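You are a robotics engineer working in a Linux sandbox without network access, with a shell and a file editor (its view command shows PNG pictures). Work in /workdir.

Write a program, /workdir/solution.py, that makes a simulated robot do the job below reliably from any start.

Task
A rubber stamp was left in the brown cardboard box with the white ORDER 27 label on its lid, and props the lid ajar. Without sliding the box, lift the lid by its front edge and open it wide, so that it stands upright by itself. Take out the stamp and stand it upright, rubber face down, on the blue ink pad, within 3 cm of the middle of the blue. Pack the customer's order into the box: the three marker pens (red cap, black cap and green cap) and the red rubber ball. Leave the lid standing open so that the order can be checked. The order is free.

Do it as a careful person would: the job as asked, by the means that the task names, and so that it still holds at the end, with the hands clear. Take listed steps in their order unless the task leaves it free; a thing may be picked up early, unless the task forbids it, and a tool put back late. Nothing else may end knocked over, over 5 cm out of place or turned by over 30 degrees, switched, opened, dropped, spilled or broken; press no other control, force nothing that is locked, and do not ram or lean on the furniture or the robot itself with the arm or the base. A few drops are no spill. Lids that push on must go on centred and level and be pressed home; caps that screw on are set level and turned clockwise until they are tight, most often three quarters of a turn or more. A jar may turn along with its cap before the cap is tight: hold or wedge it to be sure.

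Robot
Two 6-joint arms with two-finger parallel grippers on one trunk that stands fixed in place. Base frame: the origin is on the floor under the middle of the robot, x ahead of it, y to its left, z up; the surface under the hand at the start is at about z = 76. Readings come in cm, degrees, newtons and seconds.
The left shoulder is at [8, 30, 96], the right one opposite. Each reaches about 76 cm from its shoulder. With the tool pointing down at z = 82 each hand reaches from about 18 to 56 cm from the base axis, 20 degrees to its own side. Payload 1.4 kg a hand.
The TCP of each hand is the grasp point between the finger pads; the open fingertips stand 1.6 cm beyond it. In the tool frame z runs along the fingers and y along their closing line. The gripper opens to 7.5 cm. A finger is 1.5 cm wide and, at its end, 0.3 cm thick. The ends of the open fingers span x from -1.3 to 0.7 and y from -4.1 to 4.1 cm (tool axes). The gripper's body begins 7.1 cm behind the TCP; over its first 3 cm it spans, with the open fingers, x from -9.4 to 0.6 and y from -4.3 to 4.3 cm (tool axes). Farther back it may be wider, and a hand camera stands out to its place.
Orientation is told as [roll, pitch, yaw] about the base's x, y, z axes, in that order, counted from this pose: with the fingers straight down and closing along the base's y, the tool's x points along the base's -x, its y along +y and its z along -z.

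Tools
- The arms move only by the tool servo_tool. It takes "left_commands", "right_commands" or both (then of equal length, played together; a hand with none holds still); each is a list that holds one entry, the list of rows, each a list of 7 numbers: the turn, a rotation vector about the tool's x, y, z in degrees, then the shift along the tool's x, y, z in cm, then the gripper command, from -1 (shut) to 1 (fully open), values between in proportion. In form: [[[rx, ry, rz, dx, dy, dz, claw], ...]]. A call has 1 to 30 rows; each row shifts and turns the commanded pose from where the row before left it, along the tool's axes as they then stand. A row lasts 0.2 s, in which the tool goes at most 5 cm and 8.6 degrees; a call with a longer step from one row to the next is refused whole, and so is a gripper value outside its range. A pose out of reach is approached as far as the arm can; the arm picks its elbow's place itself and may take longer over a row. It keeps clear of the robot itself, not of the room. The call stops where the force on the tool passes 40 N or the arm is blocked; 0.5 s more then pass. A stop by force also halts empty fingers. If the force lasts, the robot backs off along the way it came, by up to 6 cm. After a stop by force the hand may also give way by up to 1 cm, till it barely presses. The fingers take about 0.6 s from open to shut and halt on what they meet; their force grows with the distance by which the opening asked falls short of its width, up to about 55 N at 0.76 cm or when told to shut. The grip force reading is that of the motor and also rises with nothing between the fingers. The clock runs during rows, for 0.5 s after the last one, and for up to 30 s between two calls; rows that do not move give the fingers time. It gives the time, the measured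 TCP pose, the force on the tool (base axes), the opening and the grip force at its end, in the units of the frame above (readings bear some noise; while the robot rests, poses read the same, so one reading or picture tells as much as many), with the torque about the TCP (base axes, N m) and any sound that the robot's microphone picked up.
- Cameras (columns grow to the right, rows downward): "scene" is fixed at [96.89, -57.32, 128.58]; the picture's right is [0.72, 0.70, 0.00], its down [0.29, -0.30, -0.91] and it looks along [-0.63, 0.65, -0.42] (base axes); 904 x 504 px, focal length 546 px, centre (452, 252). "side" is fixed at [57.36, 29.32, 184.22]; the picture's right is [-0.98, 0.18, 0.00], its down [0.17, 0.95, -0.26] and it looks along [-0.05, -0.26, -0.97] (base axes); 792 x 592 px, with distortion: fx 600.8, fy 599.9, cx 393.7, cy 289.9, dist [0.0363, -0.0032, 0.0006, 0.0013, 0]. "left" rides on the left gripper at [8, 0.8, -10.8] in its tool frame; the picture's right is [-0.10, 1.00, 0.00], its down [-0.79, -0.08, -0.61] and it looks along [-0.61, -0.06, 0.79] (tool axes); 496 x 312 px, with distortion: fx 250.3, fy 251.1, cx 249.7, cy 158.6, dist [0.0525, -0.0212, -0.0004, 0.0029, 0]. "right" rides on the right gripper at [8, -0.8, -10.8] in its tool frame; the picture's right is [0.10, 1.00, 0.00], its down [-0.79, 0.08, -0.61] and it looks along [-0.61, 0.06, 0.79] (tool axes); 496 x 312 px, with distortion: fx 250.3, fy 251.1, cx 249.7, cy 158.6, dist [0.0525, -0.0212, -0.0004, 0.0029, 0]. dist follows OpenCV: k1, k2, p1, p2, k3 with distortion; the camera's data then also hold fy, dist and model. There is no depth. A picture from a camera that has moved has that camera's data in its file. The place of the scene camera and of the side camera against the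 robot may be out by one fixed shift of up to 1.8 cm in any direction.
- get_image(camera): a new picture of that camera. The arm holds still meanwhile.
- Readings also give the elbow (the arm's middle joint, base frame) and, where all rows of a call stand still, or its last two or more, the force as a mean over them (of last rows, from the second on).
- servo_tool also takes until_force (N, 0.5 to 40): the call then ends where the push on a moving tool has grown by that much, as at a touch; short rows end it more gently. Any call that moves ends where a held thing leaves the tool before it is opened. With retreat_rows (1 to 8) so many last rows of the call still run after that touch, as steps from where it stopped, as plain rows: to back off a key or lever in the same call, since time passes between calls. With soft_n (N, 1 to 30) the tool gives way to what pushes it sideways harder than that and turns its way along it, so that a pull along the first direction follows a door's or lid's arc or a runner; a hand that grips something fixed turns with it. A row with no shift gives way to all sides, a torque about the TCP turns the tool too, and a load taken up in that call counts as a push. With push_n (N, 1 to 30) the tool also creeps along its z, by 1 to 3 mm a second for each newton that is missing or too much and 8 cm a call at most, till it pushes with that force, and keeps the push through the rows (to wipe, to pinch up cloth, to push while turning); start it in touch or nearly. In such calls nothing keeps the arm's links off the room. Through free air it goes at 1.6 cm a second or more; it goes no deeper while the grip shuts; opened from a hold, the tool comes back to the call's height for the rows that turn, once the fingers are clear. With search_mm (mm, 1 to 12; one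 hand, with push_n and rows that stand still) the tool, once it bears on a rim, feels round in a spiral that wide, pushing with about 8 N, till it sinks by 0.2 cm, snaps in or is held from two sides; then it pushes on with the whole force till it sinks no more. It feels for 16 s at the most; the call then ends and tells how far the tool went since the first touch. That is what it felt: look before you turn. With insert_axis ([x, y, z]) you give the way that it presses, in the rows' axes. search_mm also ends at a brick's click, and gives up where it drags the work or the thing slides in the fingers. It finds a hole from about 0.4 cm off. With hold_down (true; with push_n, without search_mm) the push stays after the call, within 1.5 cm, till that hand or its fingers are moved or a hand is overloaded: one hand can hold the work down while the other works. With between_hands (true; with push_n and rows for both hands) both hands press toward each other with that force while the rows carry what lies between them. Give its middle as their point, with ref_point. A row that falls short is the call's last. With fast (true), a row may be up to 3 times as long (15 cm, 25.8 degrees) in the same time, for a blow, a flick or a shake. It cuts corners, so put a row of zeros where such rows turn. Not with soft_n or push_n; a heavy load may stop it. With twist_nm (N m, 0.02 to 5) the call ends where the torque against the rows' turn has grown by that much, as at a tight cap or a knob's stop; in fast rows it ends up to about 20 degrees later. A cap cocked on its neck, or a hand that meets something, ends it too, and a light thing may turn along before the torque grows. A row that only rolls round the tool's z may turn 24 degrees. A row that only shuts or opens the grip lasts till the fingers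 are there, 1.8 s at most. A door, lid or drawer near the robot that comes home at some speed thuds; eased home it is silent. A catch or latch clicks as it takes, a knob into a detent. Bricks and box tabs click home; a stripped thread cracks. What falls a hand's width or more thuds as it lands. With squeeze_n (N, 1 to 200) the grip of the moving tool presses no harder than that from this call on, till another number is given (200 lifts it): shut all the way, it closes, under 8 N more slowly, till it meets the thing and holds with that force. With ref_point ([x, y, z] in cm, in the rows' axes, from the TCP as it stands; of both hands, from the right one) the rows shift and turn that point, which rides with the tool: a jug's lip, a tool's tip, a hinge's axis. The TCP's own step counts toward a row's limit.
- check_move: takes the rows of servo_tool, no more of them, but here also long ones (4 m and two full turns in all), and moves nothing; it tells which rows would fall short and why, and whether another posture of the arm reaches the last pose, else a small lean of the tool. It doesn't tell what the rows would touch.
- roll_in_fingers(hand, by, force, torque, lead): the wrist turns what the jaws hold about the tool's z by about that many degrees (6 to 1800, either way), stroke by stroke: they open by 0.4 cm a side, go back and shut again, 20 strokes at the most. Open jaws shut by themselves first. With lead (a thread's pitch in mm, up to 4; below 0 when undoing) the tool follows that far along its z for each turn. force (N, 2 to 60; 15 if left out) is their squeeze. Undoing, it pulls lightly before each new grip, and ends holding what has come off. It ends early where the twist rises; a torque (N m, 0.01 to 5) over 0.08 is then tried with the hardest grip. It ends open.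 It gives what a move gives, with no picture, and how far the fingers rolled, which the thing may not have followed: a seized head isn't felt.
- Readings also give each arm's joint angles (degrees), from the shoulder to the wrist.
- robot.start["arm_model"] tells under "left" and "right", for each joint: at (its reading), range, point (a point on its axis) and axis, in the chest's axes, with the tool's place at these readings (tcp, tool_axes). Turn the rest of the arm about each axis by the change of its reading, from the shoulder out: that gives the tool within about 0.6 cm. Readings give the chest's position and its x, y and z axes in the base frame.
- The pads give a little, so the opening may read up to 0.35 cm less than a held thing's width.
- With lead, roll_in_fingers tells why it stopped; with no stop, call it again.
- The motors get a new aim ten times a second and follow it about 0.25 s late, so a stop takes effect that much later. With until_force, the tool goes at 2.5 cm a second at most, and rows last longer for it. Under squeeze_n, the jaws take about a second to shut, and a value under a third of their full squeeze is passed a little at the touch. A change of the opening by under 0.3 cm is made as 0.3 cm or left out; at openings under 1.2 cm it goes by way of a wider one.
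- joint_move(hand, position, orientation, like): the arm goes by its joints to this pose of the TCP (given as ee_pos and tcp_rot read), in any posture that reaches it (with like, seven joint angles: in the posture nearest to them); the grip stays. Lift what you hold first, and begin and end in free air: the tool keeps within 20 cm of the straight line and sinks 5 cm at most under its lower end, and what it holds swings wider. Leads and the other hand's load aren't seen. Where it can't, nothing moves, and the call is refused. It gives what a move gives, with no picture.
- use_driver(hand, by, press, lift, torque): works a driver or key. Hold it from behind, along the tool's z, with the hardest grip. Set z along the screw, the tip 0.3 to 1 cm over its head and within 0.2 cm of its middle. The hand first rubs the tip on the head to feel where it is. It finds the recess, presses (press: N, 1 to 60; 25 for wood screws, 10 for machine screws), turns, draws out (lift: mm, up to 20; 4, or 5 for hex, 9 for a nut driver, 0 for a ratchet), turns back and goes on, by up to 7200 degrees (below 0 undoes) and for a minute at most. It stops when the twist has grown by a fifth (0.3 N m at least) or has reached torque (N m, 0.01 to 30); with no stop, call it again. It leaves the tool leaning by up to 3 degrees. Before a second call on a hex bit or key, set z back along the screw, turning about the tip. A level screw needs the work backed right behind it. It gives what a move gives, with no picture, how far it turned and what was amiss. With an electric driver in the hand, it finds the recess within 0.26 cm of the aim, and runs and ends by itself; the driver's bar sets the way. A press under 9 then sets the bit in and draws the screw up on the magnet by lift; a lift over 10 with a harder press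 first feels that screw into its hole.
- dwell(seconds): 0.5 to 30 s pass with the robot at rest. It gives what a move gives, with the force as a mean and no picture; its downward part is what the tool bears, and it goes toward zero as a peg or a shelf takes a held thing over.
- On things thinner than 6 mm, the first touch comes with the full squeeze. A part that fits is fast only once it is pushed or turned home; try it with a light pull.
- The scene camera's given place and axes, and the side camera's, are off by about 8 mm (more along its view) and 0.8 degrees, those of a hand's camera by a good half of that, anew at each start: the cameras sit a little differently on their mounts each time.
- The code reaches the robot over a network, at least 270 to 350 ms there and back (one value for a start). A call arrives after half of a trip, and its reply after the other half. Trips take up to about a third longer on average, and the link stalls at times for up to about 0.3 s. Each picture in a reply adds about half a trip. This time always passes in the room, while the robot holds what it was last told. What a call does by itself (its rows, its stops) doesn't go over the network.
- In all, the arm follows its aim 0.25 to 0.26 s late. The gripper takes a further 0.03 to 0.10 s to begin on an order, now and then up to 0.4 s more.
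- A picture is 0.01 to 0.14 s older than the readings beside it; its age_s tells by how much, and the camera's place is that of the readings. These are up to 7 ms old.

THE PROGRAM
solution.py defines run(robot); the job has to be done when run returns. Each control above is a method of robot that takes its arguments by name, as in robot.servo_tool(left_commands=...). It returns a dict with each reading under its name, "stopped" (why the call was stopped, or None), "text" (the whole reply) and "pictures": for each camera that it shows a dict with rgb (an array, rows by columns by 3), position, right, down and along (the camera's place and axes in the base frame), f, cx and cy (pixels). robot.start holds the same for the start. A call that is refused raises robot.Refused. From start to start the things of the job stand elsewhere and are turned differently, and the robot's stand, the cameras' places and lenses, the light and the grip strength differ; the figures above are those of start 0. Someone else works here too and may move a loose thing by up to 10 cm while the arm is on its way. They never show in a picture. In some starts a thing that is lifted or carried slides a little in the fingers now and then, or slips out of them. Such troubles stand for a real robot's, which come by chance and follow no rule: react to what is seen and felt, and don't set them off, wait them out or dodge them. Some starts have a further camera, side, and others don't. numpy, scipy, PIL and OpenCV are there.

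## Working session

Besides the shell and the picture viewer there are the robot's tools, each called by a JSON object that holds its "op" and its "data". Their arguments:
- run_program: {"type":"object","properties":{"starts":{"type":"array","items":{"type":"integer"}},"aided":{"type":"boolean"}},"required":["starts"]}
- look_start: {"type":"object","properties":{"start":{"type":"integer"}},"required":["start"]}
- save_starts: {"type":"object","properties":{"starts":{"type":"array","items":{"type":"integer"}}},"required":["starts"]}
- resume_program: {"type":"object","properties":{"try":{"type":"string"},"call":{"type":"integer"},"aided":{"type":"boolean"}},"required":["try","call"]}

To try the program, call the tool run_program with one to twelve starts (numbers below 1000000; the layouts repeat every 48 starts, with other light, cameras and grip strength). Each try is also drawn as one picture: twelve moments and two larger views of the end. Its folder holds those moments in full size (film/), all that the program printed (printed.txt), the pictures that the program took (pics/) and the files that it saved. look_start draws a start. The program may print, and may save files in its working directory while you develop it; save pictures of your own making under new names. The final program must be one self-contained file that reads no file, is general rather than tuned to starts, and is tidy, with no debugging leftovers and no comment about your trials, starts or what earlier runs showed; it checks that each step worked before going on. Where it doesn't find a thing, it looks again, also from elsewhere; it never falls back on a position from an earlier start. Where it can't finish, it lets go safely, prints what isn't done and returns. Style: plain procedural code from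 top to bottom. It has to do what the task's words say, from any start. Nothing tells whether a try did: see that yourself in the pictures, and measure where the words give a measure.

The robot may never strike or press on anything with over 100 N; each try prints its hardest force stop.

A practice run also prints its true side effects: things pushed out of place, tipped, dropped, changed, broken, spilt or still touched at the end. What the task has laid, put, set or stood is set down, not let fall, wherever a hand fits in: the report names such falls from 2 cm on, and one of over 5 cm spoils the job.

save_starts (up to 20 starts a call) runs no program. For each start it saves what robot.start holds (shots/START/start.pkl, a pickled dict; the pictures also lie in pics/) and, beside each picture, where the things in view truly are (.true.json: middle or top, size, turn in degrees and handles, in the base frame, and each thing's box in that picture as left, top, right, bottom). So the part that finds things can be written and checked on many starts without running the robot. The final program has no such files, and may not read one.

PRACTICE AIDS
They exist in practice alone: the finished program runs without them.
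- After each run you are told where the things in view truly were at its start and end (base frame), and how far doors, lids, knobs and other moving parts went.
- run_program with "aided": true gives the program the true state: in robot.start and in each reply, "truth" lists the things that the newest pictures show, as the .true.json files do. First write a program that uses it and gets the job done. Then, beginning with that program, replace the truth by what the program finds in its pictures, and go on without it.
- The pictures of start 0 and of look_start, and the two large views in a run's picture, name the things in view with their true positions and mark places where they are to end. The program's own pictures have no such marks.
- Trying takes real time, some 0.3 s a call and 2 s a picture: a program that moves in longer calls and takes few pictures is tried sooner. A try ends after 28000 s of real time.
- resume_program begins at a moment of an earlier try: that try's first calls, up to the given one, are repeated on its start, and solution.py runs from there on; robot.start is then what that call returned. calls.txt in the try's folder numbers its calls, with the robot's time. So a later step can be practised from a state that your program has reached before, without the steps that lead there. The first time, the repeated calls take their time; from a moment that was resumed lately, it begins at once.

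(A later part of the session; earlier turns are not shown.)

```bash
cd /workdir; cat src/a_geom.py src/b_move.py
```

```text
"""Open the order box, stand the stamp on the ink pad, pack three pens and a ball."""
import itertools

import cv2
import numpy as np
from scipy.ndimage import map_coordinates
from scipy.spatial.transform import Rotation

TABLE = 76.0
UP = np.array([0.0, 0.0, 1.0])
SIDE = {'right': -1, 'left': 1}
OPEN = 7.5

# What the program knows so far: the last reply, the two hands, the box and the loose things.
S = {}


class Trouble(Exception):
    """A step did not work; the text says what was seen or felt."""


def attempt(step, *arguments):
    """Do a step; returns whether it worked."""
    try:
        step(*arguments)
    except Trouble as trouble:
        print('Setback:', trouble)
        dbg('TROUBLE', step.__name__, trouble)
        return False
    return True


# ---------------------------------------------------------------- geometry

def unit(v):
    v = np.asarray(v, float)
    return v / np.maximum(np.linalg.norm(v, axis=-1, keepdims=True), 1e-9)


def rot(v):
    return Rotation.from_rotvec(np.array(v, float), degrees=True).as_matrix()


def rotvec(R):
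    return Rotation.from_matrix(R).as_rotvec(degrees=True)


def pose(R, p):
    R, p = np.asarray(R, float), np.asarray(p, float)
    T = np.zeros(np.broadcast_shapes(R.shape[:-2], p.shape[:-1]) + (4, 4))
    T[..., :3, :3], T[..., :3, 3], T[..., 3, 3] = R, p, 1
    return T


def twist(x):
    """Pose from a rotation vector (degrees) and a shift."""
    return pose(rot(x[:3]), x[3:6])


def untwist(T):
    return np.r_[rotvec(T[:3, :3]), T[:3, 3]]


def level(x, y, yaw, z=TABLE):
    return pose(rot([0, 0, yaw]), [x, y, z])


def yaw_of(T):
    return np.degrees(np.arctan2(T[1, 0], T[0, 0]))


def inv(T):
    return np.linalg.inv(T)


def apply(T, P):
    return np.asarray(P, float) @ np.swapaxes(T[..., :3, :3], -1, -2) + (T[..., None, :3, 3] if T.ndim > 2 else T[:3, 3])


def shifted(T, d):
    return pose(T[..., :3, :3], T[..., :3, 3] + d)


def tool_axes(heading, tilt, roll):
    """Tool leaning by tilt from straight down towards heading, then rolled about its own axis."""
    angles = np.stack(np.broadcast_arrays(heading, -np.asarray(tilt), roll), -1)
    return Rotation.from_euler('ZYZ', angles, degrees=True).as_matrix() @ np.diag([-1.0, 1.0, -1.0])


def line(A, B, step=1.0, turn=3.0):
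    """Poses along the straight way from A (left out) to B."""
    v, d = rotvec(A[:3, :3].T @ B[:3, :3]), B[:3, 3] - A[:3, 3]
    n = max(1, int(np.ceil(max(np.linalg.norm(d) / step, np.linalg.norm(v) / turn))))
    t = np.arange(1, n + 1)[:, None] / n
    return pose(A[:3, :3] @ rot(t * v), A[:3, 3] + t * d)


def solve(residual, x, spread, soft, rounds=4):
    """Robust least squares with a zero-mean prior; returns x, the residuals and what the data tell about x."""
    x, prior = np.array(x, float), np.diag(1 / np.asarray(spread, float) ** 2)
    for _ in range(rounds):
        r = residual(x)
        J = np.stack([(residual(x + e) - r) / 1e-3 for e in np.eye(len(x)) * 1e-3], -1)
        step = np.zeros(len(x))
        for _ in range(4):
            Jw = J / (1 + ((r + J @ step) / soft) ** 2)[:, None]
            step = -np.linalg.solve(Jw.T @ J + prior, Jw.T @ r + prior @ x)
        x += step
    return x, residual(x), Jw.T @ J


# ---------------------------------------------------------------- arm kinematics

UPPER_ARM, FOREARM, ELBOW_BEND, WRIST_LINK = 26.4, 25.23, np.radians(13.76), 7.4
WRIST_TO_TCP = np.array([4.40, 0.0, 16.63])
JOINT_LOW = np.array([-100.0, -60.0, 27.0, -88.0, -88.0, -118.0])
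JOINT_HIGH = np.array([100.0, 110.0, 170.0, 88.0, 88.0, 118.0])
FRICTION_LAG = np.array([0.22, 0.7, 0.45, 0.38, 0.3, 0.26])


def arm_root(hand):
    return np.array([6.0, 30.0 * SIDE[hand], 96.0]) + S[hand]['base']


def joints(hand, T):
    """Six joint angles for tool poses; beyond the reach the elbow angle falls below its range."""
    R = T[..., :3, :3]
    W = T[..., :3, 3] - R @ WRIST_TO_TCP - arm_root(hand)
    swing = np.arctan2(W[..., 1], W[..., 0])
    c, s = np.cos(swing)[..., None], np.sin(swing)[..., None]
    ahead, across = c * R[..., 0, :] + s * R[..., 1, :], c * R[..., 1, :] - s * R[..., 0, :]
    pitch = (np.arctan2(ahead[..., 2], R[..., 2, 2]) + np.pi / 2) % (2 * np.pi) - np.pi / 2
    r = np.hypot(W[..., 0], W[..., 1]) - 2 - WRIST_LINK * np.sin(pitch)
    z = W[..., 2] - WRIST_LINK * np.cos(pitch)
    fold = np.arccos(np.clip((r * r + z * z - UPPER_ARM ** 2 - FOREARM ** 2) / (2 * UPPER_ARM * FOREARM), -1, 1))
    lift = np.arctan2(r, z) - np.arctan2(FOREARM * np.sin(fold), UPPER_ARM + FOREARM * np.cos(fold))
    return np.degrees(np.stack([swing, lift, fold + ELBOW_BEND, pitch - lift - fold - ELBOW_BEND,
                                -np.arcsin(np.clip(across[..., 2], -1, 1)),
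                                np.arctan2(across[..., 0], across[..., 1])], -1))


def arm_points(hand, q):
    """Elbow, wrist joint and wrist centre."""
    a = np.radians(q)
    bends = np.stack([a[..., 1], a[..., 1] + a[..., 2] - ELBOW_BEND, a[..., 1] + a[..., 2] + a[..., 3]], -1)
    links = np.array([UPPER_ARM, FOREARM, WRIST_LINK])
    r, z = 2 + np.cumsum(links * np.sin(bends), -1), np.cumsum(links * np.cos(bends), -1)
    return arm_root(hand) + np.stack([r * np.cos(a[..., :1]), r * np.sin(a[..., :1]), z], -1)


def tool_at(hand, q):
    q = np.asarray(q, float)
    R = (Rotation.from_euler('ZYX', np.stack([q[..., 0], q[..., 1:4].sum(-1), q[..., 4]], -1), degrees=True).as_matrix()
         @ rot(q[..., 5:6] * UP))
    return pose(R, arm_points(hand, q)[..., 2, :] + R @ WRIST_TO_TCP)


def slack(hand, T):
    """Degrees left to the nearest joint limit."""
    q = joints(hand, T) - S[hand]['offset']
    return np.minimum(q - JOINT_LOW, JOINT_HIGH - q).min(-1)


# ---------------------------------------------------------------- moving the arms
# Plans use true poses. The readings differ from them by joint offsets and a shift of the arm's base,
# which are measured with the hand cameras.

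def call(tool, **arguments):
    try:
        return getattr(S['robot'], tool)(**arguments)
    except S['robot'].Refused as refusal:
        raise Trouble('the robot refused a call: %s' % refusal)


def wait(seconds):
    S['reply'] = call('dwell', seconds=seconds)


def read_tool(reply, hand):
    R = Rotation.from_euler('xyz', reply[hand + '_tcp_rot'], degrees=True).as_matrix() @ np.diag([-1.0, 1.0, -1.0])
    return pose(R, reply[hand + '_ee_pos'] + S[hand]['base'])


def read_joints(hand):
    return joints(hand, read_tool(S['reply'], hand))


def where(hand):
    return tool_at(hand, read_joints(hand) + S[hand]['offset'])


def width(hand):
    return S['reply'][hand + '_width']


def rebase(hand, lean=None):
    """Take up the commanded pose afresh from the readings."""
    arm = S[hand]
    if lean is not None:
        arm['lean'] = np.full(6, lean)
    arm['goal'] = read_joints(hand)
    arm['aim'] = arm['goal'] + FRICTION_LAG * arm['lean']


def follow(hand, path, opening=None, **options):
    """Take the tool through true poses, one to a row, leading each joint by its friction; returns why it stopped."""
    arm = S[hand]
    if opening is not None:
        arm['opening'] = opening
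    claw = float(np.clip(2 * arm['opening'] / OPEN - 1, -1, 1))
    steps, lean, last, aim = [], arm['lean'], arm['goal'], tool_at(hand, arm['aim'])
    for q in joints(hand, np.asarray(path)) - arm['offset']:
        lean, last = np.clip(lean + (q - last) / 0.2, -1, 1), q
        for T in line(aim, tool_at(hand, q + FRICTION_LAG * lean), 4.5, 8.0):
            steps.append(([float(v) for v in untwist(inv(aim) @ T)] + [claw], joints(hand, T), lean, q))
            aim = T
    for first in range(0, len(steps), 30):
        chunk = steps[first:first + 30]
        S['reply'] = call('servo_tool', **{hand + '_commands': [[s[0] for s in chunk]]}, **options)
        _, arm['aim'], arm['lean'], arm['goal'] = chunk[-1]
        miss = untwist(inv(tool_at(hand, arm['goal'])) @ read_tool(S['reply'], hand))
        if S['reply']['stopped'] or np.linalg.norm(miss[3:]) > 2.5 or np.linalg.norm(miss[:3]) > 5:
            rebase(hand, 0.0)
            return S['reply']['stopped'] or 'fell short'
    if 'out of reach' in S['reply']['text']:
        rebase(hand)
    return None


def eased(A, B, step, turn):
    """The straight way from A to B with a gentle start and end."""
    n = len(line(A, B, step / 1.5, turn / 1.5))
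    t = (np.arange(1, n + 1) / n)[:, None]
    t = t * t * (3 - 2 * t)
    return pose(A[:3, :3] @ rot(t * rotvec(A[:3, :3].T @ B[:3, :3])), A[:3, 3] + t * (B[:3, 3] - A[:3, 3]))


def aimed(hand):
    return tool_at(hand, S[hand]['goal'] + S[hand]['offset'])


def glide(hand, goal, step=1.2, **options):
    """Move the tool in a straight line, as nearly as the joints allow."""
    path, offset = eased(aimed(hand), goal, step, 4.0), S[hand]['offset']
    within = tool_at(hand, np.clip(joints(hand, path) - offset, JOINT_LOW * [1, 1, 0, 1, 1, 1], JOINT_HIGH) + offset)
    if np.linalg.norm((within - path)[:, :3, 3], axis=1).max() > 1.2:
        raise Trouble('a pose is out of reach of the %s arm' % hand)
    return follow(hand, within, **options)


def settle(hand, goal, within=0.15, tries=4):
    """Correct what friction has left until the tool is at the goal; returns the remaining miss."""
    for _ in range(tries):
        miss = untwist(inv(goal) @ where(hand))
        if np.linalg.norm(miss[3:]) < within and np.linalg.norm(miss[:3]) < 1.5:
            break
        rebase(hand)
        glide(hand, goal, 0.8)
    return np.linalg.norm(where(hand)[:3, 3] - goal[:3, 3])


def set_fingers(hand, opening, **options):
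    S[hand]['opening'] = opening
    row = [0.0] * 6 + [float(np.clip(2 * opening / OPEN - 1, -1, 1))]
    S['reply'] = call('servo_tool', **{hand + '_commands': [[row] * 2]}, **options)


# ---------------------------------------------------------------- keeping clear

def gripper_balls(hand, opening):
    """The gripper and its camera as balls (x, y, z, radius) in the tool frame, the two fingertips first."""
    w = opening / 2
    balls = [(0.2, k * (w + 0.1), 1.3, 0.35) for k in (-1, 1)]
    for k in (-1, 1):
        for z, far, thick in ((0.3, -1.2, 0.5), (-0.9, -2.0, 0.8), (-2.2, -3.0, 1.2), (-3.6, -4.0, 1.7), (-5.2, -5.5, 2.3)):
            r = max(thick / 2, 0.35)
            balls += [(x, k * (w + thick / 2), z, r) for x in np.linspace(0.7 - r, far + r, int(1.2 - far / 1.3) + 1)]
        balls += [(x, k * (w + 1.3), -6.9, 1.2) for x in (-0.4, -2.4, -4.4, -6.4, -8.4)]
    balls += [(x, y, -8.2, 1.9) for x in (-1.0, -4.4, -7.8) for y in (-3.2, 0, 3.2)]
    balls += [(-4.4, 0, -12.0, 3.8), (8.4, 0.8 * SIDE[hand], -11.3, 2.1), (5, 0, -13, 1.4), (2, 0, -14, 1.4)]
    return np.array(balls)


def body_balls(hand, T, opening):
    """Centres and radii of balls that cover the gripper, the wrist and the forearm at tool poses T."""
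    balls = gripper_balls(hand, opening)
    elbow, joint, centre = np.moveaxis(arm_points(hand, joints(hand, T)), -2, 0)
    normal = unit(np.cross(UP, centre - arm_root(hand)))
    motor = centre + 5.5 * unit(np.cross(centre - joint, normal))
    arm = [centre, motor, joint] + [joint + (elbow - joint) * t for t in (0.25, 0.5, 0.75, 1)]
    return np.concatenate([apply(T, balls[:, :3]), np.stack(arm, -2)], -2), np.r_[balls[:, 3], [4.3] * len(arm)]


def block(T, middle, half, rounding=0.0):
    return inv(T @ pose(np.eye(3), middle)), np.array(half, float), rounding


def gap_to(blocks, P, radii):
    """Least distance from balls to blocks."""
    gap = np.full(P.shape[:-2], 99.0)
    for T, half, rounding in blocks:
        d = np.abs(P.reshape(-1, 3) @ T[:3, :3].T + T[:3, 3]) - half
        outside = np.maximum(d, 0)
        d = np.sqrt(np.einsum('ij,ij->i', outside, outside)) + np.minimum(np.maximum(np.maximum(d[:, 0], d[:, 1]), d[:, 2]), 0)
        gap = np.minimum(gap, (d.reshape(P.shape[:-1]) - radii).min(-1) - rounding)
    return gap


def clearance(hand, T, opening, blocks, load=None, landing=False):
    """Least distance of the arm (and of a load, given as balls in the tool frame) from the blocks and the table.

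    In a landing the fingers may come near the table."""
    P, radii = body_balls(hand, T, opening)
    if load is not None:
        P, radii = np.concatenate([P, apply(T, load[:, :3])], -2), np.r_[radii, load[:, 3]]
    leeway = 2.0 * landing * (radii < 0.7)
    return np.minimum(gap_to(blocks, P, radii), (P[..., 2] - radii + leeway).min(-1) - TABLE)


def other(hand):
    return 'left' if hand == 'right' else 'right'


def arm_blocks(hand, parked=False):
    T = home(hand) if parked else where(hand)
    return ([block(np.eye(4), p, [4.3] * 3) for p in body_balls(hand, T, OPEN)[0][-7:]]
            + [block(T, [-4.2, 0, -6.5], [5.2, 6, 8]), block(T, [6, 0, -12], [4.5, 2.5, 2.5])])


def robot_blocks(hand, parked=False):
    """The other arm, where it is or where it will be parked, and the trunk."""
    return arm_blocks(other(hand), parked) + [block(np.eye(4), [2, 0, 85], [12, 40, 4.5]), block(np.eye(4), [0, 0, 110], [5, 5, 40])]


def joint_way(hand, stops, step=3.0):
    """Poses along straight lines in joint space through the stops, with a gentle start and end."""
    q = joints(hand, np.asarray(stops))
    fine = np.vstack([q[:1]] + [np.linspace(a, b, 41)[1:] for a, b in zip(q, q[1:])])
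    T = tool_at(hand, fine)
    turn = np.linalg.norm(rotvec(np.swapaxes(T[:-1, :3, :3], 1, 2) @ T[1:, :3, :3]), axis=1)
    length = np.r_[0, np.cumsum(np.hypot(np.linalg.norm(np.diff(T[:, :3, 3], axis=0), axis=1) / step, turn / (2.2 * step)) + 1e-9)]
    n = int(np.ceil(length[-1])) + 2
    pace = np.cumsum(np.minimum(np.minimum(np.arange(1, n + 1), np.arange(n, 0, -1)), 3))
    return tool_at(hand, np.stack([np.interp(pace / pace[-1] * length[-1], length, fine[:, j]) for j in range(6)], -1))


def home(hand):
    return pose(tool_axes(0, 10, 0), [30, 32 * SIDE[hand], 97])


def raised(hand, T, up, back):
    """A reachable pose higher up and nearer to the shoulder, tipped forward if the wrist needs it."""
    out = unit((T[:3, 3] - arm_root(hand)) * [1, 1, 0])
    for tip in (0, 10, 20, 30, 45):
        R = pose(rot(tip * np.cross(out, UP)) @ T[:3, :3], T[:3, 3] + up * UP - back * out)
        if slack(hand, R) > 1:
            return R
    return None


def route(hand, start, goal, blocks, load=None):
    """The shortest of a few ways that keeps clear of everything, or None."""
    opening = width(hand)
    ends = clearance(hand, np.array([start, goal]), opening, blocks, load)
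    lifts = ((5, 0), (10, 0), (8, 8), (16, 4), (12, 16))
    outs, ins = ([[]] + [[T] for T in (raised(hand, end, *l) for l in lifts) if T is not None] for end in (start, goal))
    ways = [[start] + a + via + b + [goal] for a in outs for b in ins for via in ([], [home(hand)])]
    ways.sort(key=lambda w: np.abs(np.diff(joints(hand, np.array(w)), axis=0)).max(1).sum())
    for margin in (3.5, 2.0):
        for way in ways:
            path = joint_way(hand, way, 1.5)
            near = [e - 0.4 + 0.3 * np.linalg.norm(path[:, :3, 3] - T[:3, 3], axis=1) for e, T in zip(ends, (start, goal))]
            if (clearance(hand, path, opening, blocks, load) > np.minimum(margin, np.minimum(*near))).all():
                return way
    return None


def travel(hand, goal, step=3.0):
    """Go to a pose through free air."""
    if slack(hand, goal) < -1:
        raise Trouble('a pose is out of reach of the %s arm' % hand)
    way = route(hand, aimed(hand), goal, scene_blocks() + robot_blocks(hand), load_of(hand))
    if way is None:
        raise Trouble('no clear way for the %s arm' % hand)
    must(follow(hand, joint_way(hand, way, step)))


def must(stopped):
    if stopped:
        raise Trouble('a move was stopped: %s' % stopped)


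def park(hand):
    if np.abs(aimed(hand) - home(hand)).max() > 0.1:
        travel(hand, home(hand))


def park_both():
    for hand in sorted(SIDE, key=lambda hand: -where(hand)[2, 3]):
        park(hand)
```

```bash
cd /workdir; cat src/c_cam.py src/d_box.py src/e_calib.py
```

```text
# ---------------------------------------------------------------- pictures

def camera(picture):
    R = Rotation.from_matrix(np.array([picture['right'], picture['down'], picture['along']], float).T).as_matrix()
    K = np.array([[picture['f'], 0, picture['cx']], [0, picture.get('fy', picture['f']), picture['cy']], [0, 0, 1.0]])
    rgb = np.asarray(picture['rgb'])[..., :3].astype(np.float32)
    return {'T': pose(R, picture['position']), 'K': K, 'dist': np.array(picture.get('dist', np.zeros(5)), float),
            'rgb': cv2.GaussianBlur(rgb, (0, 0), 0.6), 'hidden': np.zeros(rgb.shape[:2], bool), 'hand': None}


def project(cam, P, T=None):
    """Pixels of points; T stands in for the camera's own pose."""
    Q = apply(inv(cam['T'] if T is None else T), P)
    depth = np.maximum(Q[..., 2], 1e-3)
    x, y = Q[..., 0] / depth, Q[..., 1] / depth
    k1, k2, p1, p2, k3 = cam['dist']
    r2 = np.minimum(x * x + y * y, 2.0)
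    gain = 1 + r2 * (k1 + r2 * (k2 + r2 * k3))
    near = x * x + y * y < 2.0
    u = x * gain + near * (2 * p1 * x * y + p2 * (r2 + 2 * x * x))
    v = y * gain + near * (p1 * (r2 + 2 * y * y) + 2 * p2 * x * y)
    K = cam['K']
    return np.clip(np.stack([K[0, 0] * u + K[0, 2], K[1, 1] * v + K[1, 2]], -1), -5000, 5000)


def rays(cam, uv):
    flat = cv2.undistortPoints(np.asarray(uv, float).reshape(-1, 1, 2), cam['K'], cam['dist']).reshape(-1, 2)
    return unit(np.c_[flat, np.ones(len(flat))] @ cam['T'][:3, :3].T)


def on_plane(cam, uv, z):
    d, eye = rays(cam, uv), cam['T'][:3, 3]
    return eye + d * (z - eye[2]) / np.minimum(d[:, 2:], -1e-3)


def in_view(cam, uv, margin=3):
    """Which pixels lie inside the picture and are not covered by the gripper."""
    h, w = cam['hidden'].shape
    u, v = np.round(uv[..., 0]).astype(int), np.round(uv[..., 1]).astype(int)
    inside = (u >= margin) & (u < w - margin) & (v >= margin) & (v < h - margin)
    return inside & ~cam['hidden'][v.clip(0, h - 1), u.clip(0, w - 1)]


def sample(image, uv):
    at = [uv[..., 1], uv[..., 0]]
    if image.ndim == 2:
        return map_coordinates(image, at, order=1, mode='nearest')
    return np.stack([map_coordinates(image[..., k], at, order=1, mode='nearest') for k in range(image.shape[2])], -1)


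def top_view(cam, z, centre, half, cell):
    """The picture redrawn on a level plane: colours, where they are valid, and the place of each cell."""
    steps = np.arange(-half, half + cell / 2, cell)
    P = np.stack(np.broadcast_arrays(centre[0] + steps[:, None], centre[1] + steps[None, :], z), -1)
    uv = project(cam, P)
    flat = uv.astype(np.float32)
    return cv2.remap(cam['rgb'], flat[..., 0], flat[..., 1], cv2.INTER_LINEAR), in_view(cam, uv, 1), P


def warmth(rgb):
    return (rgb[..., 0] - rgb[..., 2]) / (rgb.sum(-1) + 30)


def wire(segments, spacing):
    """Points, directions and outward normals along (start, end, normal) segments."""
    P, D, N = [], [], []
    for a, b, normal in segments:
        a, b = np.array(a, float), np.array(b, float)
        n = max(1, int(np.linalg.norm(b - a) / spacing))
        P.append(a + (b - a) * (np.arange(n)[:, None] + 0.5) / n)
        D.append(np.tile(unit(b - a), (n, 1)))
        N.append(np.tile(unit(normal), (n, 1)))
    return np.vstack(P), np.vstack(D), np.vstack(N)


def match_edges(cam, image, T, P, D, reach, least=4.0):
    """Across each model edge point, the strongest edge within reach pixels: found, pixel, normal."""
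    uv = project(cam, P, T)
    along = unit(project(cam, P + 0.1 * D, T) - uv)
    normal = along[:, ::-1] * [1, -1]
    offsets = np.arange(-reach - 0.5, reach + 0.51, 0.25)
    Q = uv[:, None] + normal[:, None] * offsets[:, None]
    profile = sum(sample(image, Q + along[:, None] * e) for e in (-1.5, 0, 1.5)).reshape(len(P), len(offsets), -1) / 3
    strength = np.linalg.norm(profile[:, 4:] - profile[:, :-4], axis=-1)
    offsets = offsets[2:-2]
    peak = (strength[:, 1:-1] >= strength[:, 2:]) & (strength[:, 1:-1] >= strength[:, :-2])
    best = 1 + (peak * strength[:, 1:-1] * np.exp(-0.5 * (offsets[1:-1] / reach) ** 2)).argmax(1)
    rows = np.arange(len(P))
    hit = uv + normal * offsets[best][:, None]
    return peak[rows, best - 1] & (strength[rows, best] > least) & in_view(cam, hit), hit, normal


# ---------------------------------------------------------------- the box and its lid
# Box frame: origin in the middle of the hinge, x from the front to the back, z up.

LID_AJAR, LID_WIDE = 7.7, 98.0
LID_TOP, LID_FRONT, LID_BACK, LID_HALF, LID_SKIRT = 6.22, -23.74, -0.62, 11.52, 12.95
LID_EDGE, LID_CORNER = np.array([-24.42, 0.0, 0.3]), np.array([-24.54, 12.5, 2.22])
LABEL_MIDDLE, LABEL_HALF = np.array([-12.16, 0.0, LID_TOP]), (2.53, 5.53)
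TRAY_FRONT, TRAY_HALF, TRAY_WALL = -23.4, 10.45, 5.7


def hinge(angle):
    return pose(rot([0, angle, 0]), [0, 0, 0])


def box_wire(angle=LID_AJAR, spacing=1.2):
    """Edges of the nearly shut box in the box frame, and which of them belong to the label."""
    x, (a, b) = LABEL_MIDDLE[0], LABEL_HALF
    label = [s for k in (-1, 1) for s in (([x - a + 0.4, k * b, LID_TOP], [x + a - 0.4, k * b, LID_TOP], UP),
                                          ([x + k * a, 0.4 - b, LID_TOP], [x + k * a, b - 0.4, LID_TOP], UP))]
    ahead = [-1, 0, 0.1]
    lid = [([LID_FRONT, -11, LID_TOP], [LID_FRONT, 11, LID_TOP], [-0.6, 0, 1]),
           ([LID_BACK, -11, LID_TOP - 0.05], [LID_BACK, 11, LID_TOP - 0.05], UP),
           (LID_EDGE - [0, 9.3, 0], LID_EDGE + [0, 9.3, 0], ahead)]
    tray = [([TRAY_FRONT, -10, 0], [TRAY_FRONT, 10, 0], [-1, 0, -0.45])]
    for k in (-1, 1):
        corner = LID_CORNER * [1, k, 1]
        lid += [([LID_FRONT + 0.5, k * LID_HALF, LID_TOP], [LID_BACK - 0.5, k * LID_HALF, LID_TOP], [0, 0.4 * k, 1]),
                ([-20, k * LID_SKIRT, 0.41], [-6, k * LID_SKIRT, 0.41], [0, k, 0.25]),
                (LID_EDGE + [0, k * 9.6, 0], corner, ahead), ([-21.7, k * LID_SKIRT, 0.41], corner, [0, k, 0.2])]
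        turns = np.linspace(0, 2 * np.pi, int(9.6 / spacing) + 1)[:, None]
        hole = [-24.03, k * 3.51, 3.69] + 0.73 * (np.cos(turns) * [0.11, 0, 0.99] + np.sin(turns) * [0, 1, 0])
        lid += [(p, q, [-1, 0, -0.2]) for p, q in zip(hole, hole[1:])]
    parts, H = [wire(label, spacing / 1.5), wire(lid, spacing), wire(tray, spacing)], hinge(angle)[:3, :3]
    P, D, N = (np.vstack([parts[0][i] @ H.T, parts[1][i] @ H.T, parts[2][i]]) for i in range(3))
    return P, D, N, np.arange(len(P)) < len(parts[0][0])


def seen_wire(cam, T, B, model):
    P, D, N, special = model
    P, D, N = apply(B, P), D @ B[:3, :3].T, N @ B[:3, :3].T
    facing = (unit(T[:3, 3] - P) * N).sum(1) > 0.08
    facing &= apply(inv(T), P)[:, 2] > 4
    return P[facing], D[facing], special[facing]


def align(cam, B, model, turn, shift):
    """Coarse search for the camera pose that lays the model's edges on those of the picture."""
    grey = cv2.GaussianBlur(np.log(cam['rgb'][..., 0] + 25), (0, 0), 1.5)
    gx, gy = (cv2.Sobel(grey, cv2.CV_32F, i, 1 - i) / 8 for i in (1, 0))
    P, D, _ = seen_wire(cam, cam['T'], B, model)
    f, distance = cam['K'][0, 0], np.linalg.norm(P.mean(0) - cam['T'][:3, 3])
    span = 2 * int(min(24, f * (np.radians(turn) + shift / distance) / 2 + 1))
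    moves = np.stack(np.meshgrid(*[np.arange(-span, span + 1, 2)] * 2), -1).reshape(-1, 1, 2)
    best = (-np.inf, None)
    for roll, ahead in itertools.product(np.arange(-int(turn / 1.5), int(turn / 1.5) + 1) * 1.5, (-0.5, 0, 0.5)):
        T = cam['T'] @ twist(np.array([0, 0, roll, 0, 0, ahead * shift]))
        uv = project(cam, P, T)
        d = unit(project(cam, P + 0.1 * D, T) - uv)
        Q = np.round(uv + moves).astype(int)
        u, v = Q[..., 0].clip(0, grey.shape[1] - 1), Q[..., 1].clip(0, grey.shape[0] - 1)
        across = np.minimum(np.abs(gx[v, u] * d[:, 1] - gy[v, u] * d[:, 0]), 0.04)
        along = np.minimum(np.abs(gx[v, u] * d[:, 0] + gy[v, u] * d[:, 1]), 0.04)
        score = ((across - 0.5 * along) * in_view(cam, Q)).sum(1)
        if score.max() > best[0]:
            best = (score.max(), uv + moves[score.argmax()])
    ok = in_view(cam, best[1])
    if ok.sum() < 10:
        return np.zeros(6)
    return solve(lambda x: (project(cam, P[ok], cam['T'] @ twist(x)) - best[1][ok]).ravel() / 6,
                 np.zeros(6), [turn / 2] * 3 + [shift / 2] * 3, 3, 3)[0]


def fit_box(cam, B, model, turn, shift):
    """Camera pose at which the box at B fits the picture; turn and shift are the largest errors expected."""
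    x = align(cam, B, model, turn, shift)
    warm = 2 * (cam['rgb'][..., 0] - cam['rgb'][..., 2])
    for reach in (5, 4, 3, 2, 1.5):
        T = cam['T'] @ twist(x)
        P, D, special = seen_wire(cam, T, B, model)
        shown = in_view(cam, project(cam, P, T))
        if shown.sum() < 20:
            return None
        P, D, special = P[shown], D[shown], special[shown]
        ok, hit, normal = match_edges(cam, cam['rgb'], T, P, D, reach)
        if special.any():
            ok[special], hit[special], _ = match_edges(cam, warm, T, P[special], D[special], reach)
        x, r, H = solve(lambda x: ((project(cam, P, cam['T'] @ twist(x)) - hit) * normal).sum(1) * ok / 0.8,
                        x, [turn / 2] * 3 + [shift / 2] * 3, reach / 2.5, 2)
    good = ok & (np.abs(r) < 1.1)
    return {'T': cam['T'] @ twist(x), 'info': H, 'count': good.sum(), 'share': good.mean()}


def label_spots(cam):
    """Places and turns of pale patches of the label's size on brown card, best first."""
    cell, spots = 0.4, []
    rgb, valid, P = top_view(cam, TABLE + 7.8, (55, 0), 72, cell)
    warm, grey = (warmth(rgb) * valid).astype(np.float32), np.log(rgb.mean(-1) + 20)
    busy = np.abs(grey - cv2.GaussianBlur(grey, (0, 0), 3))
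    u, v = np.mgrid[-28:29, -28:29] * cell
    for yaw in np.radians(np.arange(-90, 90, 10)):
        a, b = np.abs(u * np.cos(yaw) + v * np.sin(yaw)), np.abs(v * np.cos(yaw) - u * np.sin(yaw))
        inner = (a < LABEL_HALF[0]) & (b < LABEL_HALF[1])
        ring = (a < LABEL_HALF[0] + 3.5) & (b < LABEL_HALF[1] + 3) & ((a > LABEL_HALF[0] + 0.7) | (b > LABEL_HALF[1] + 0.7))

        def mean(image, mask):
            return cv2.filter2D(image, -1, (mask / mask.sum()).astype(np.float32))
        around = mean(warm, ring)
        score = around - mean(warm, inner) - 1.5 * np.sqrt(np.maximum(mean(warm * warm, ring) - around ** 2, 0))
        score *= (mean(busy, inner) > 0.04) & (mean(grey, inner) > mean(grey, ring) - 0.4) & valid
        for i, j in np.argwhere((score > 0.004) & (score == cv2.dilate(score, np.ones((15, 15))))):
            spots.append((score[i, j], P[i, j], np.degrees(yaw)))
    kept = []
    for _, p, yaw in sorted(spots, key=lambda s: -s[0]):
        if all(np.linalg.norm(p - other) > 6 for other, _ in kept):
            kept.append((p, yaw))
    return kept[:3]


def box_fits(fit):
    return fit is not None and fit['count'] > 50 and fit['share'] > 0.75


def spot_box(cam):
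    """The labelled box in one picture, its front towards the robot: the fit and the box frame it refers to."""
    found, model = [], box_wire()
    for p, yaw in label_spots(cam):
        yaw += 180 * (level(0, 0, yaw)[:3, 0] @ p < 0)
        for extra in (0, -5, 5):
            B = level(0, 0, yaw + extra, TABLE + 0.1)
            B[:2, 3] = (p - apply(B @ hinge(LID_AJAR), LABEL_MIDDLE))[:2]
            fit = fit_box(cam, B, model, *((8, 4) if cam['hand'] else (3, 4)))
            if box_fits(fit):
                found.append((fit, B))
                break
    return max(found, key=lambda f: f[0]['count'], default=(None, None))


# ---------------------------------------------------------------- calibrating cameras and arms on the box

MOUNT_SPREAD = np.array([0.35] * 3 + [0.35] * 3)
OFFSET_USUAL = np.array([0.0, 0.5, 0.0, 0.5, 0.0, 0.0])
OFFSET_SPREAD = np.array([0.8, 0.7, 0.7, 3.5, 2.0, 2.5])
BASE_SPREAD = {'right': [0.2, 0.1, 0.1], 'left': [1.5, 0.6, 0.3]}
FIXED_SPREAD = np.array([0.45] * 3 + [1.0] * 3)
VIEW_NOISE = np.array([0.2] * 3 + [0.12] * 3)
CARD_TINT = (0.15, 0.0, -0.2)


def finger_wire():
    """Outline of the open fingers as their camera sees it, in the tool frame."""
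    segments = []
    for k in (-1, 1):
        def at(x, y, z):
            return [x, k * (OPEN / 2 + y), z]
        segments += [(at(0.62, 0.22, 1.3), at(0.52, 0.71, -0.9), UP), (at(0.52, 0.86, -1.5), at(0.65, 2.22, -5.1), UP),
                     (at(-0.7, 0, 1.2), at(-4.19, 0.2, -2.6), UP)] + [(at(0.3, 0, 1.69), at(0.3, 0.3, 1.69), UP)] * 3
    return wire(segments, 0.42)[:2]


def fit_mount(hand):
    """How the camera sits on its gripper, from the fingers in the mean of the pictures taken so far."""
    arm = S[hand]
    cam = dict(arm['lens'], T=arm['seat'])
    image = 60 * np.log(np.mean(arm['pictures'], 0) + 20)
    grey = cv2.GaussianBlur(image.mean(-1), (0, 0), 1.2)
    gx, gy = (cv2.Sobel(grey, cv2.CV_32F, i, 1 - i) / 8 for i in (1, 0))
    P, D = finger_wire()
    d = unit(project(cam, P + 0.1 * D) - project(cam, P))
    shifts = np.stack(np.meshgrid(*[np.arange(-1, 1.01, 0.1)] * 2, np.arange(-1.35, 1.36, 0.15)), -1).reshape(-1, 3)
    uv = project(cam, P, cam['T'] @ pose(np.eye(3), shifts))
    score = np.minimum(np.abs(sample(gx, uv) * d[:, 1] - sample(gy, uv) * d[:, 0]), 4).sum(1)
    x = np.r_[0, 0, 0, shifts[score.argmax()]]
    for reach in (3, 2, 1.5):
        ok, hit, normal = match_edges(cam, image, cam['T'] @ twist(x), P, D, reach, 2)
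        x, _, H = solve(lambda x: ((project(cam, P, cam['T'] @ twist(x)) - hit) * normal).sum(1) * ok / 0.8,
                        x, MOUNT_SPREAD, 1.2, 2)
    arm['mount'] = x
    arm['fingers'] = x, np.linalg.cholesky(H + np.diag(MOUNT_SPREAD ** -2)).T


def eye(hand):
    """The hand camera's pose in the tool frame."""
    return S[hand]['seat'] @ twist(S[hand]['mount'])


def gripper_mask(hand, opening):
    cam = dict(S[hand]['lens'], T=eye(hand))
    mask = np.zeros(cam['hidden'].shape, np.uint8)
    outline = np.array([(-7, 0, -6), (-0.4, 0, 1.7), (0.7, 0.1, 1.7), (0.55, 0.8, -1.2), (0.7, 2.35, -5.4),
                        (0.7, 2.35, -6.6), (-6, 2.35, -9)])
    w = opening / 2 + 2.35
    shapes = [(outline + [0, opening / 2, 0]) * [1, k, 1] for k in (-1, 1)]
    shapes.append([(0.7, -max(w, 4), -6.3), (0.7, max(w, 4), -6.3), (0.7, 5, -8.5), (0.7, -5, -8.5)])
    for shape in shapes:
        cv2.fillPoly(mask, [np.round(project(cam, shape)).astype(np.int32)], 1)
    return cv2.dilate(mask, cv2.getStructuringElement(cv2.MORPH_ELLIPSE, (9, 9))) > 0


def seen_through(name, picture):
    """A picture with the best known pose of its camera."""
    cam = camera(picture)
    cam['name'], cam['given'] = name, cam['T']
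    if name in SIDE:
        cam['hand'], cam['q'] = name, joints(name, shifted(cam['T'], S[name]['base']) @ inv(S[name]['seat']))
        cam['hidden'] = gripper_mask(name, width(name))
    cam['T'] = true_camera(cam)
    return cam


def true_camera(cam):
    if cam['hand']:
        return tool_at(cam['hand'], cam['q'] + S[cam['hand']]['offset']) @ eye(cam['hand'])
    return cam['given'] @ twist(S['fixed'][cam['name']])


def look(name):
    return seen_through(name, call('get_image', camera=name)['pictures'][name])


def note_cast(cam, T, B):
    """Measure a camera's colour cast on the label and on the card round it."""
    grid = np.array(list(itertools.product(np.linspace(-1, 1, 12), np.linspace(-1, 1, 20), [0])))
    casts = []
    for P, tint, darkest in ((grid * [2.1, 5, 0], (0, 0, 0), 60), (10 * grid[np.abs(grid[:, 0]) > 0.4], CARD_TINT, 0)):
        uv = project(cam, apply(B @ hinge(LID_AJAR), LABEL_MIDDLE + P), T)
        L = np.log(sample(cam['rgb'], uv)[in_view(cam, uv)] + 12)
        if len(L) > 20:
            L = np.median(L[L[:, 1] >= np.percentile(L[:, 1], darkest)], 0)
            casts.append(L - L[1] - tint)
    if len(casts) == 2:
        S['casts'].setdefault(cam['name'], []).append(np.mean(casts, 0))


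def note_view(cam, fit, B):
    """Keep a fitted picture of the box as a measurement of its camera against the box."""
    note_cast(cam, fit['T'], B)
    spread = np.linalg.inv(fit['info'] / 3 + 1e-3 * np.eye(6)) + np.diag(VIEW_NOISE ** 2) * bool(cam['hand'])
    S['views'].append((cam, inv(fit['T']) @ B, np.linalg.cholesky(np.linalg.inv(spread)).T))


def adjust():
    """Solve all views together for the box's place and the errors of arms and cameras; returns each view's misfit."""
    names, B = list(S['fixed']), S['box']

    def residual(x):
        S['box'] = level(B[0, 3] + x[0], B[1, 3] + x[1], yaw_of(B) + x[2], TABLE + 0.1 + x[3])
        out = []
        for hand, part in zip(SIDE, x[4:34].reshape(2, 15).copy()):
            arm = S[hand]
            arm['offset'], arm['base'], arm['mount'] = part[:6] + OFFSET_USUAL, part[6:9], part[9:]
            out.append(arm['fingers'][1] @ (arm['mount'] - arm['fingers'][0]))
        S['fixed'] = dict(zip(names, x[34:].reshape(-1, 6).copy()))
        out += [W @ untwist(G @ inv(S['box']) @ true_camera(cam)) for cam, G, W in S['views']]
        return np.concatenate(out)
    x = np.concatenate([np.zeros(4)] + [np.r_[S[h]['offset'] - OFFSET_USUAL, S[h]['base'], S[h]['mount']] for h in SIDE]
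                       + [S['fixed'][name] for name in names])
    spread = np.concatenate([[30, 30, 30, 0.05]] + [np.r_[OFFSET_SPREAD, BASE_SPREAD[h], [9] * 6] for h in SIDE]
                            + [FIXED_SPREAD] * len(names))
    _, r, _ = solve(residual, x, spread, 2.5, 3)
    return np.linalg.norm(r[12:].reshape(-1, 6), axis=1)


def viewpoints(hand, target, points, distances, tilts=(0, 70), count=6000):
    """Reachable, clear tool poses whose camera looks at the target, with the share of the points each one shows."""
    pick = np.random.default_rng(1)
    towards = target - arm_root(hand)
    heading = np.degrees(np.arctan2(towards[1], towards[0])) + pick.uniform(-55, 55, count)
    R = tool_axes(heading, pick.uniform(*tilts, count), pick.uniform(-110, 110, count))
    sight = unit(np.c_[pick.uniform(-0.12, 0.12, count), pick.uniform(-0.36, -0.1, count), np.ones(count)])
    T = pose(R, target - (R @ apply(eye(hand), sight * pick.uniform(*distances, (count, 1)))[..., None])[..., 0])
    T = T[(slack(hand, T) > 6) & (T[:, 2, 3] < TABLE + 36)]
    if len(T):
        T = T[clearance(hand, T, OPEN, scene_blocks() + robot_blocks(hand)) > 5]
    if not len(T):
        return T, np.zeros(0)
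    cam = dict(S[hand]['lens'], hidden=gripper_mask(hand, OPEN))
    return T, in_view(cam, project(cam, points, T @ eye(hand))).mean(1)


def calibrate(hand, wanted=6):
    """Look at the box from several postures, as different as can be, and adjust after each."""
    model, taken, good = box_wire(), [], 0
    for _ in range(wanted + 5):
        B = S['box']
        middle = apply(B, [-14, 0, 7])
        far = max(0.0, np.linalg.norm((middle - arm_root(hand))[:2]) - 62)
        T, shown = viewpoints(hand, middle, apply(B, model[0]), (26 + far / 2, 38 + far))
        if not len(T) or good >= wanted:
            break
        q = joints(hand, T)
        steep = unit((T @ eye(hand))[:, :3, 3] - middle) @ (B @ hinge(LID_AJAR))[:3, 2]
        scale = [1, 1, 1, 1, 1, 0.6]
        novelty = np.min([np.linalg.norm((q - t) * scale, axis=1) for t in taken], 0) if taken else -np.abs(q[:, 5]) / 5
        best = np.argmax(np.minimum(novelty, 55) + 150 * np.minimum(shown, 0.92) + 150 * np.minimum(steep, 0.45)
                         - np.abs(q - read_joints(hand)).max(1) / 12)
        taken.append(q[best])
        travel(hand, T[best])
        cam = look(hand)
        S[hand]['pictures'].append(cam['rgb'])
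        fit = fit_box(cam, B, model, *((10, 4) if good == 0 else (4, 2)))
        if not box_fits(fit):
            fit, B = spot_box(cam)
        if fit:
            note_view(cam, fit, B)
            fit_mount(hand)
            misfit = adjust()
            dbg('view', hand, fit['count'], round(fit['share'], 2), misfit.round(1))
            if good >= 2 and misfit.max() > 6:
                del S['views'][misfit.argmax()]
                adjust()
            good = sum(view[0]['hand'] == hand for view in S['views'])
    dbg(hand, S[hand]['offset'], S[hand]['base'], S[hand]['mount'], S['box'][:3, 3], yaw_of(S['box']))
    if good < 3:
        raise Trouble('the %s hand camera does not make out the box' % hand)


def find_box():
    """Find the box in the fixed cameras, failing that by looking round with the hand cameras."""
    def pictures():
        yield from map(look, list(S['fixed']))
        if not S['views']:
            park_both()
            yield from map(look, list(S['fixed']))
        for swing, hand in itertools.product((25, 0, -25), SIDE):
            if not S['views']:
                travel(hand, tool_at(hand, [-SIDE[hand] * swing, 0, 90, 60, 0, 0]))
                yield look(hand)
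                park(hand)
    for cam in pictures():
        fit, B = spot_box(cam)
        if fit:
            S['box'] = B
            note_view(cam, fit, B)
            adjust()
    if not S['views']:
        raise Trouble('the box with the label is not to be seen')
```

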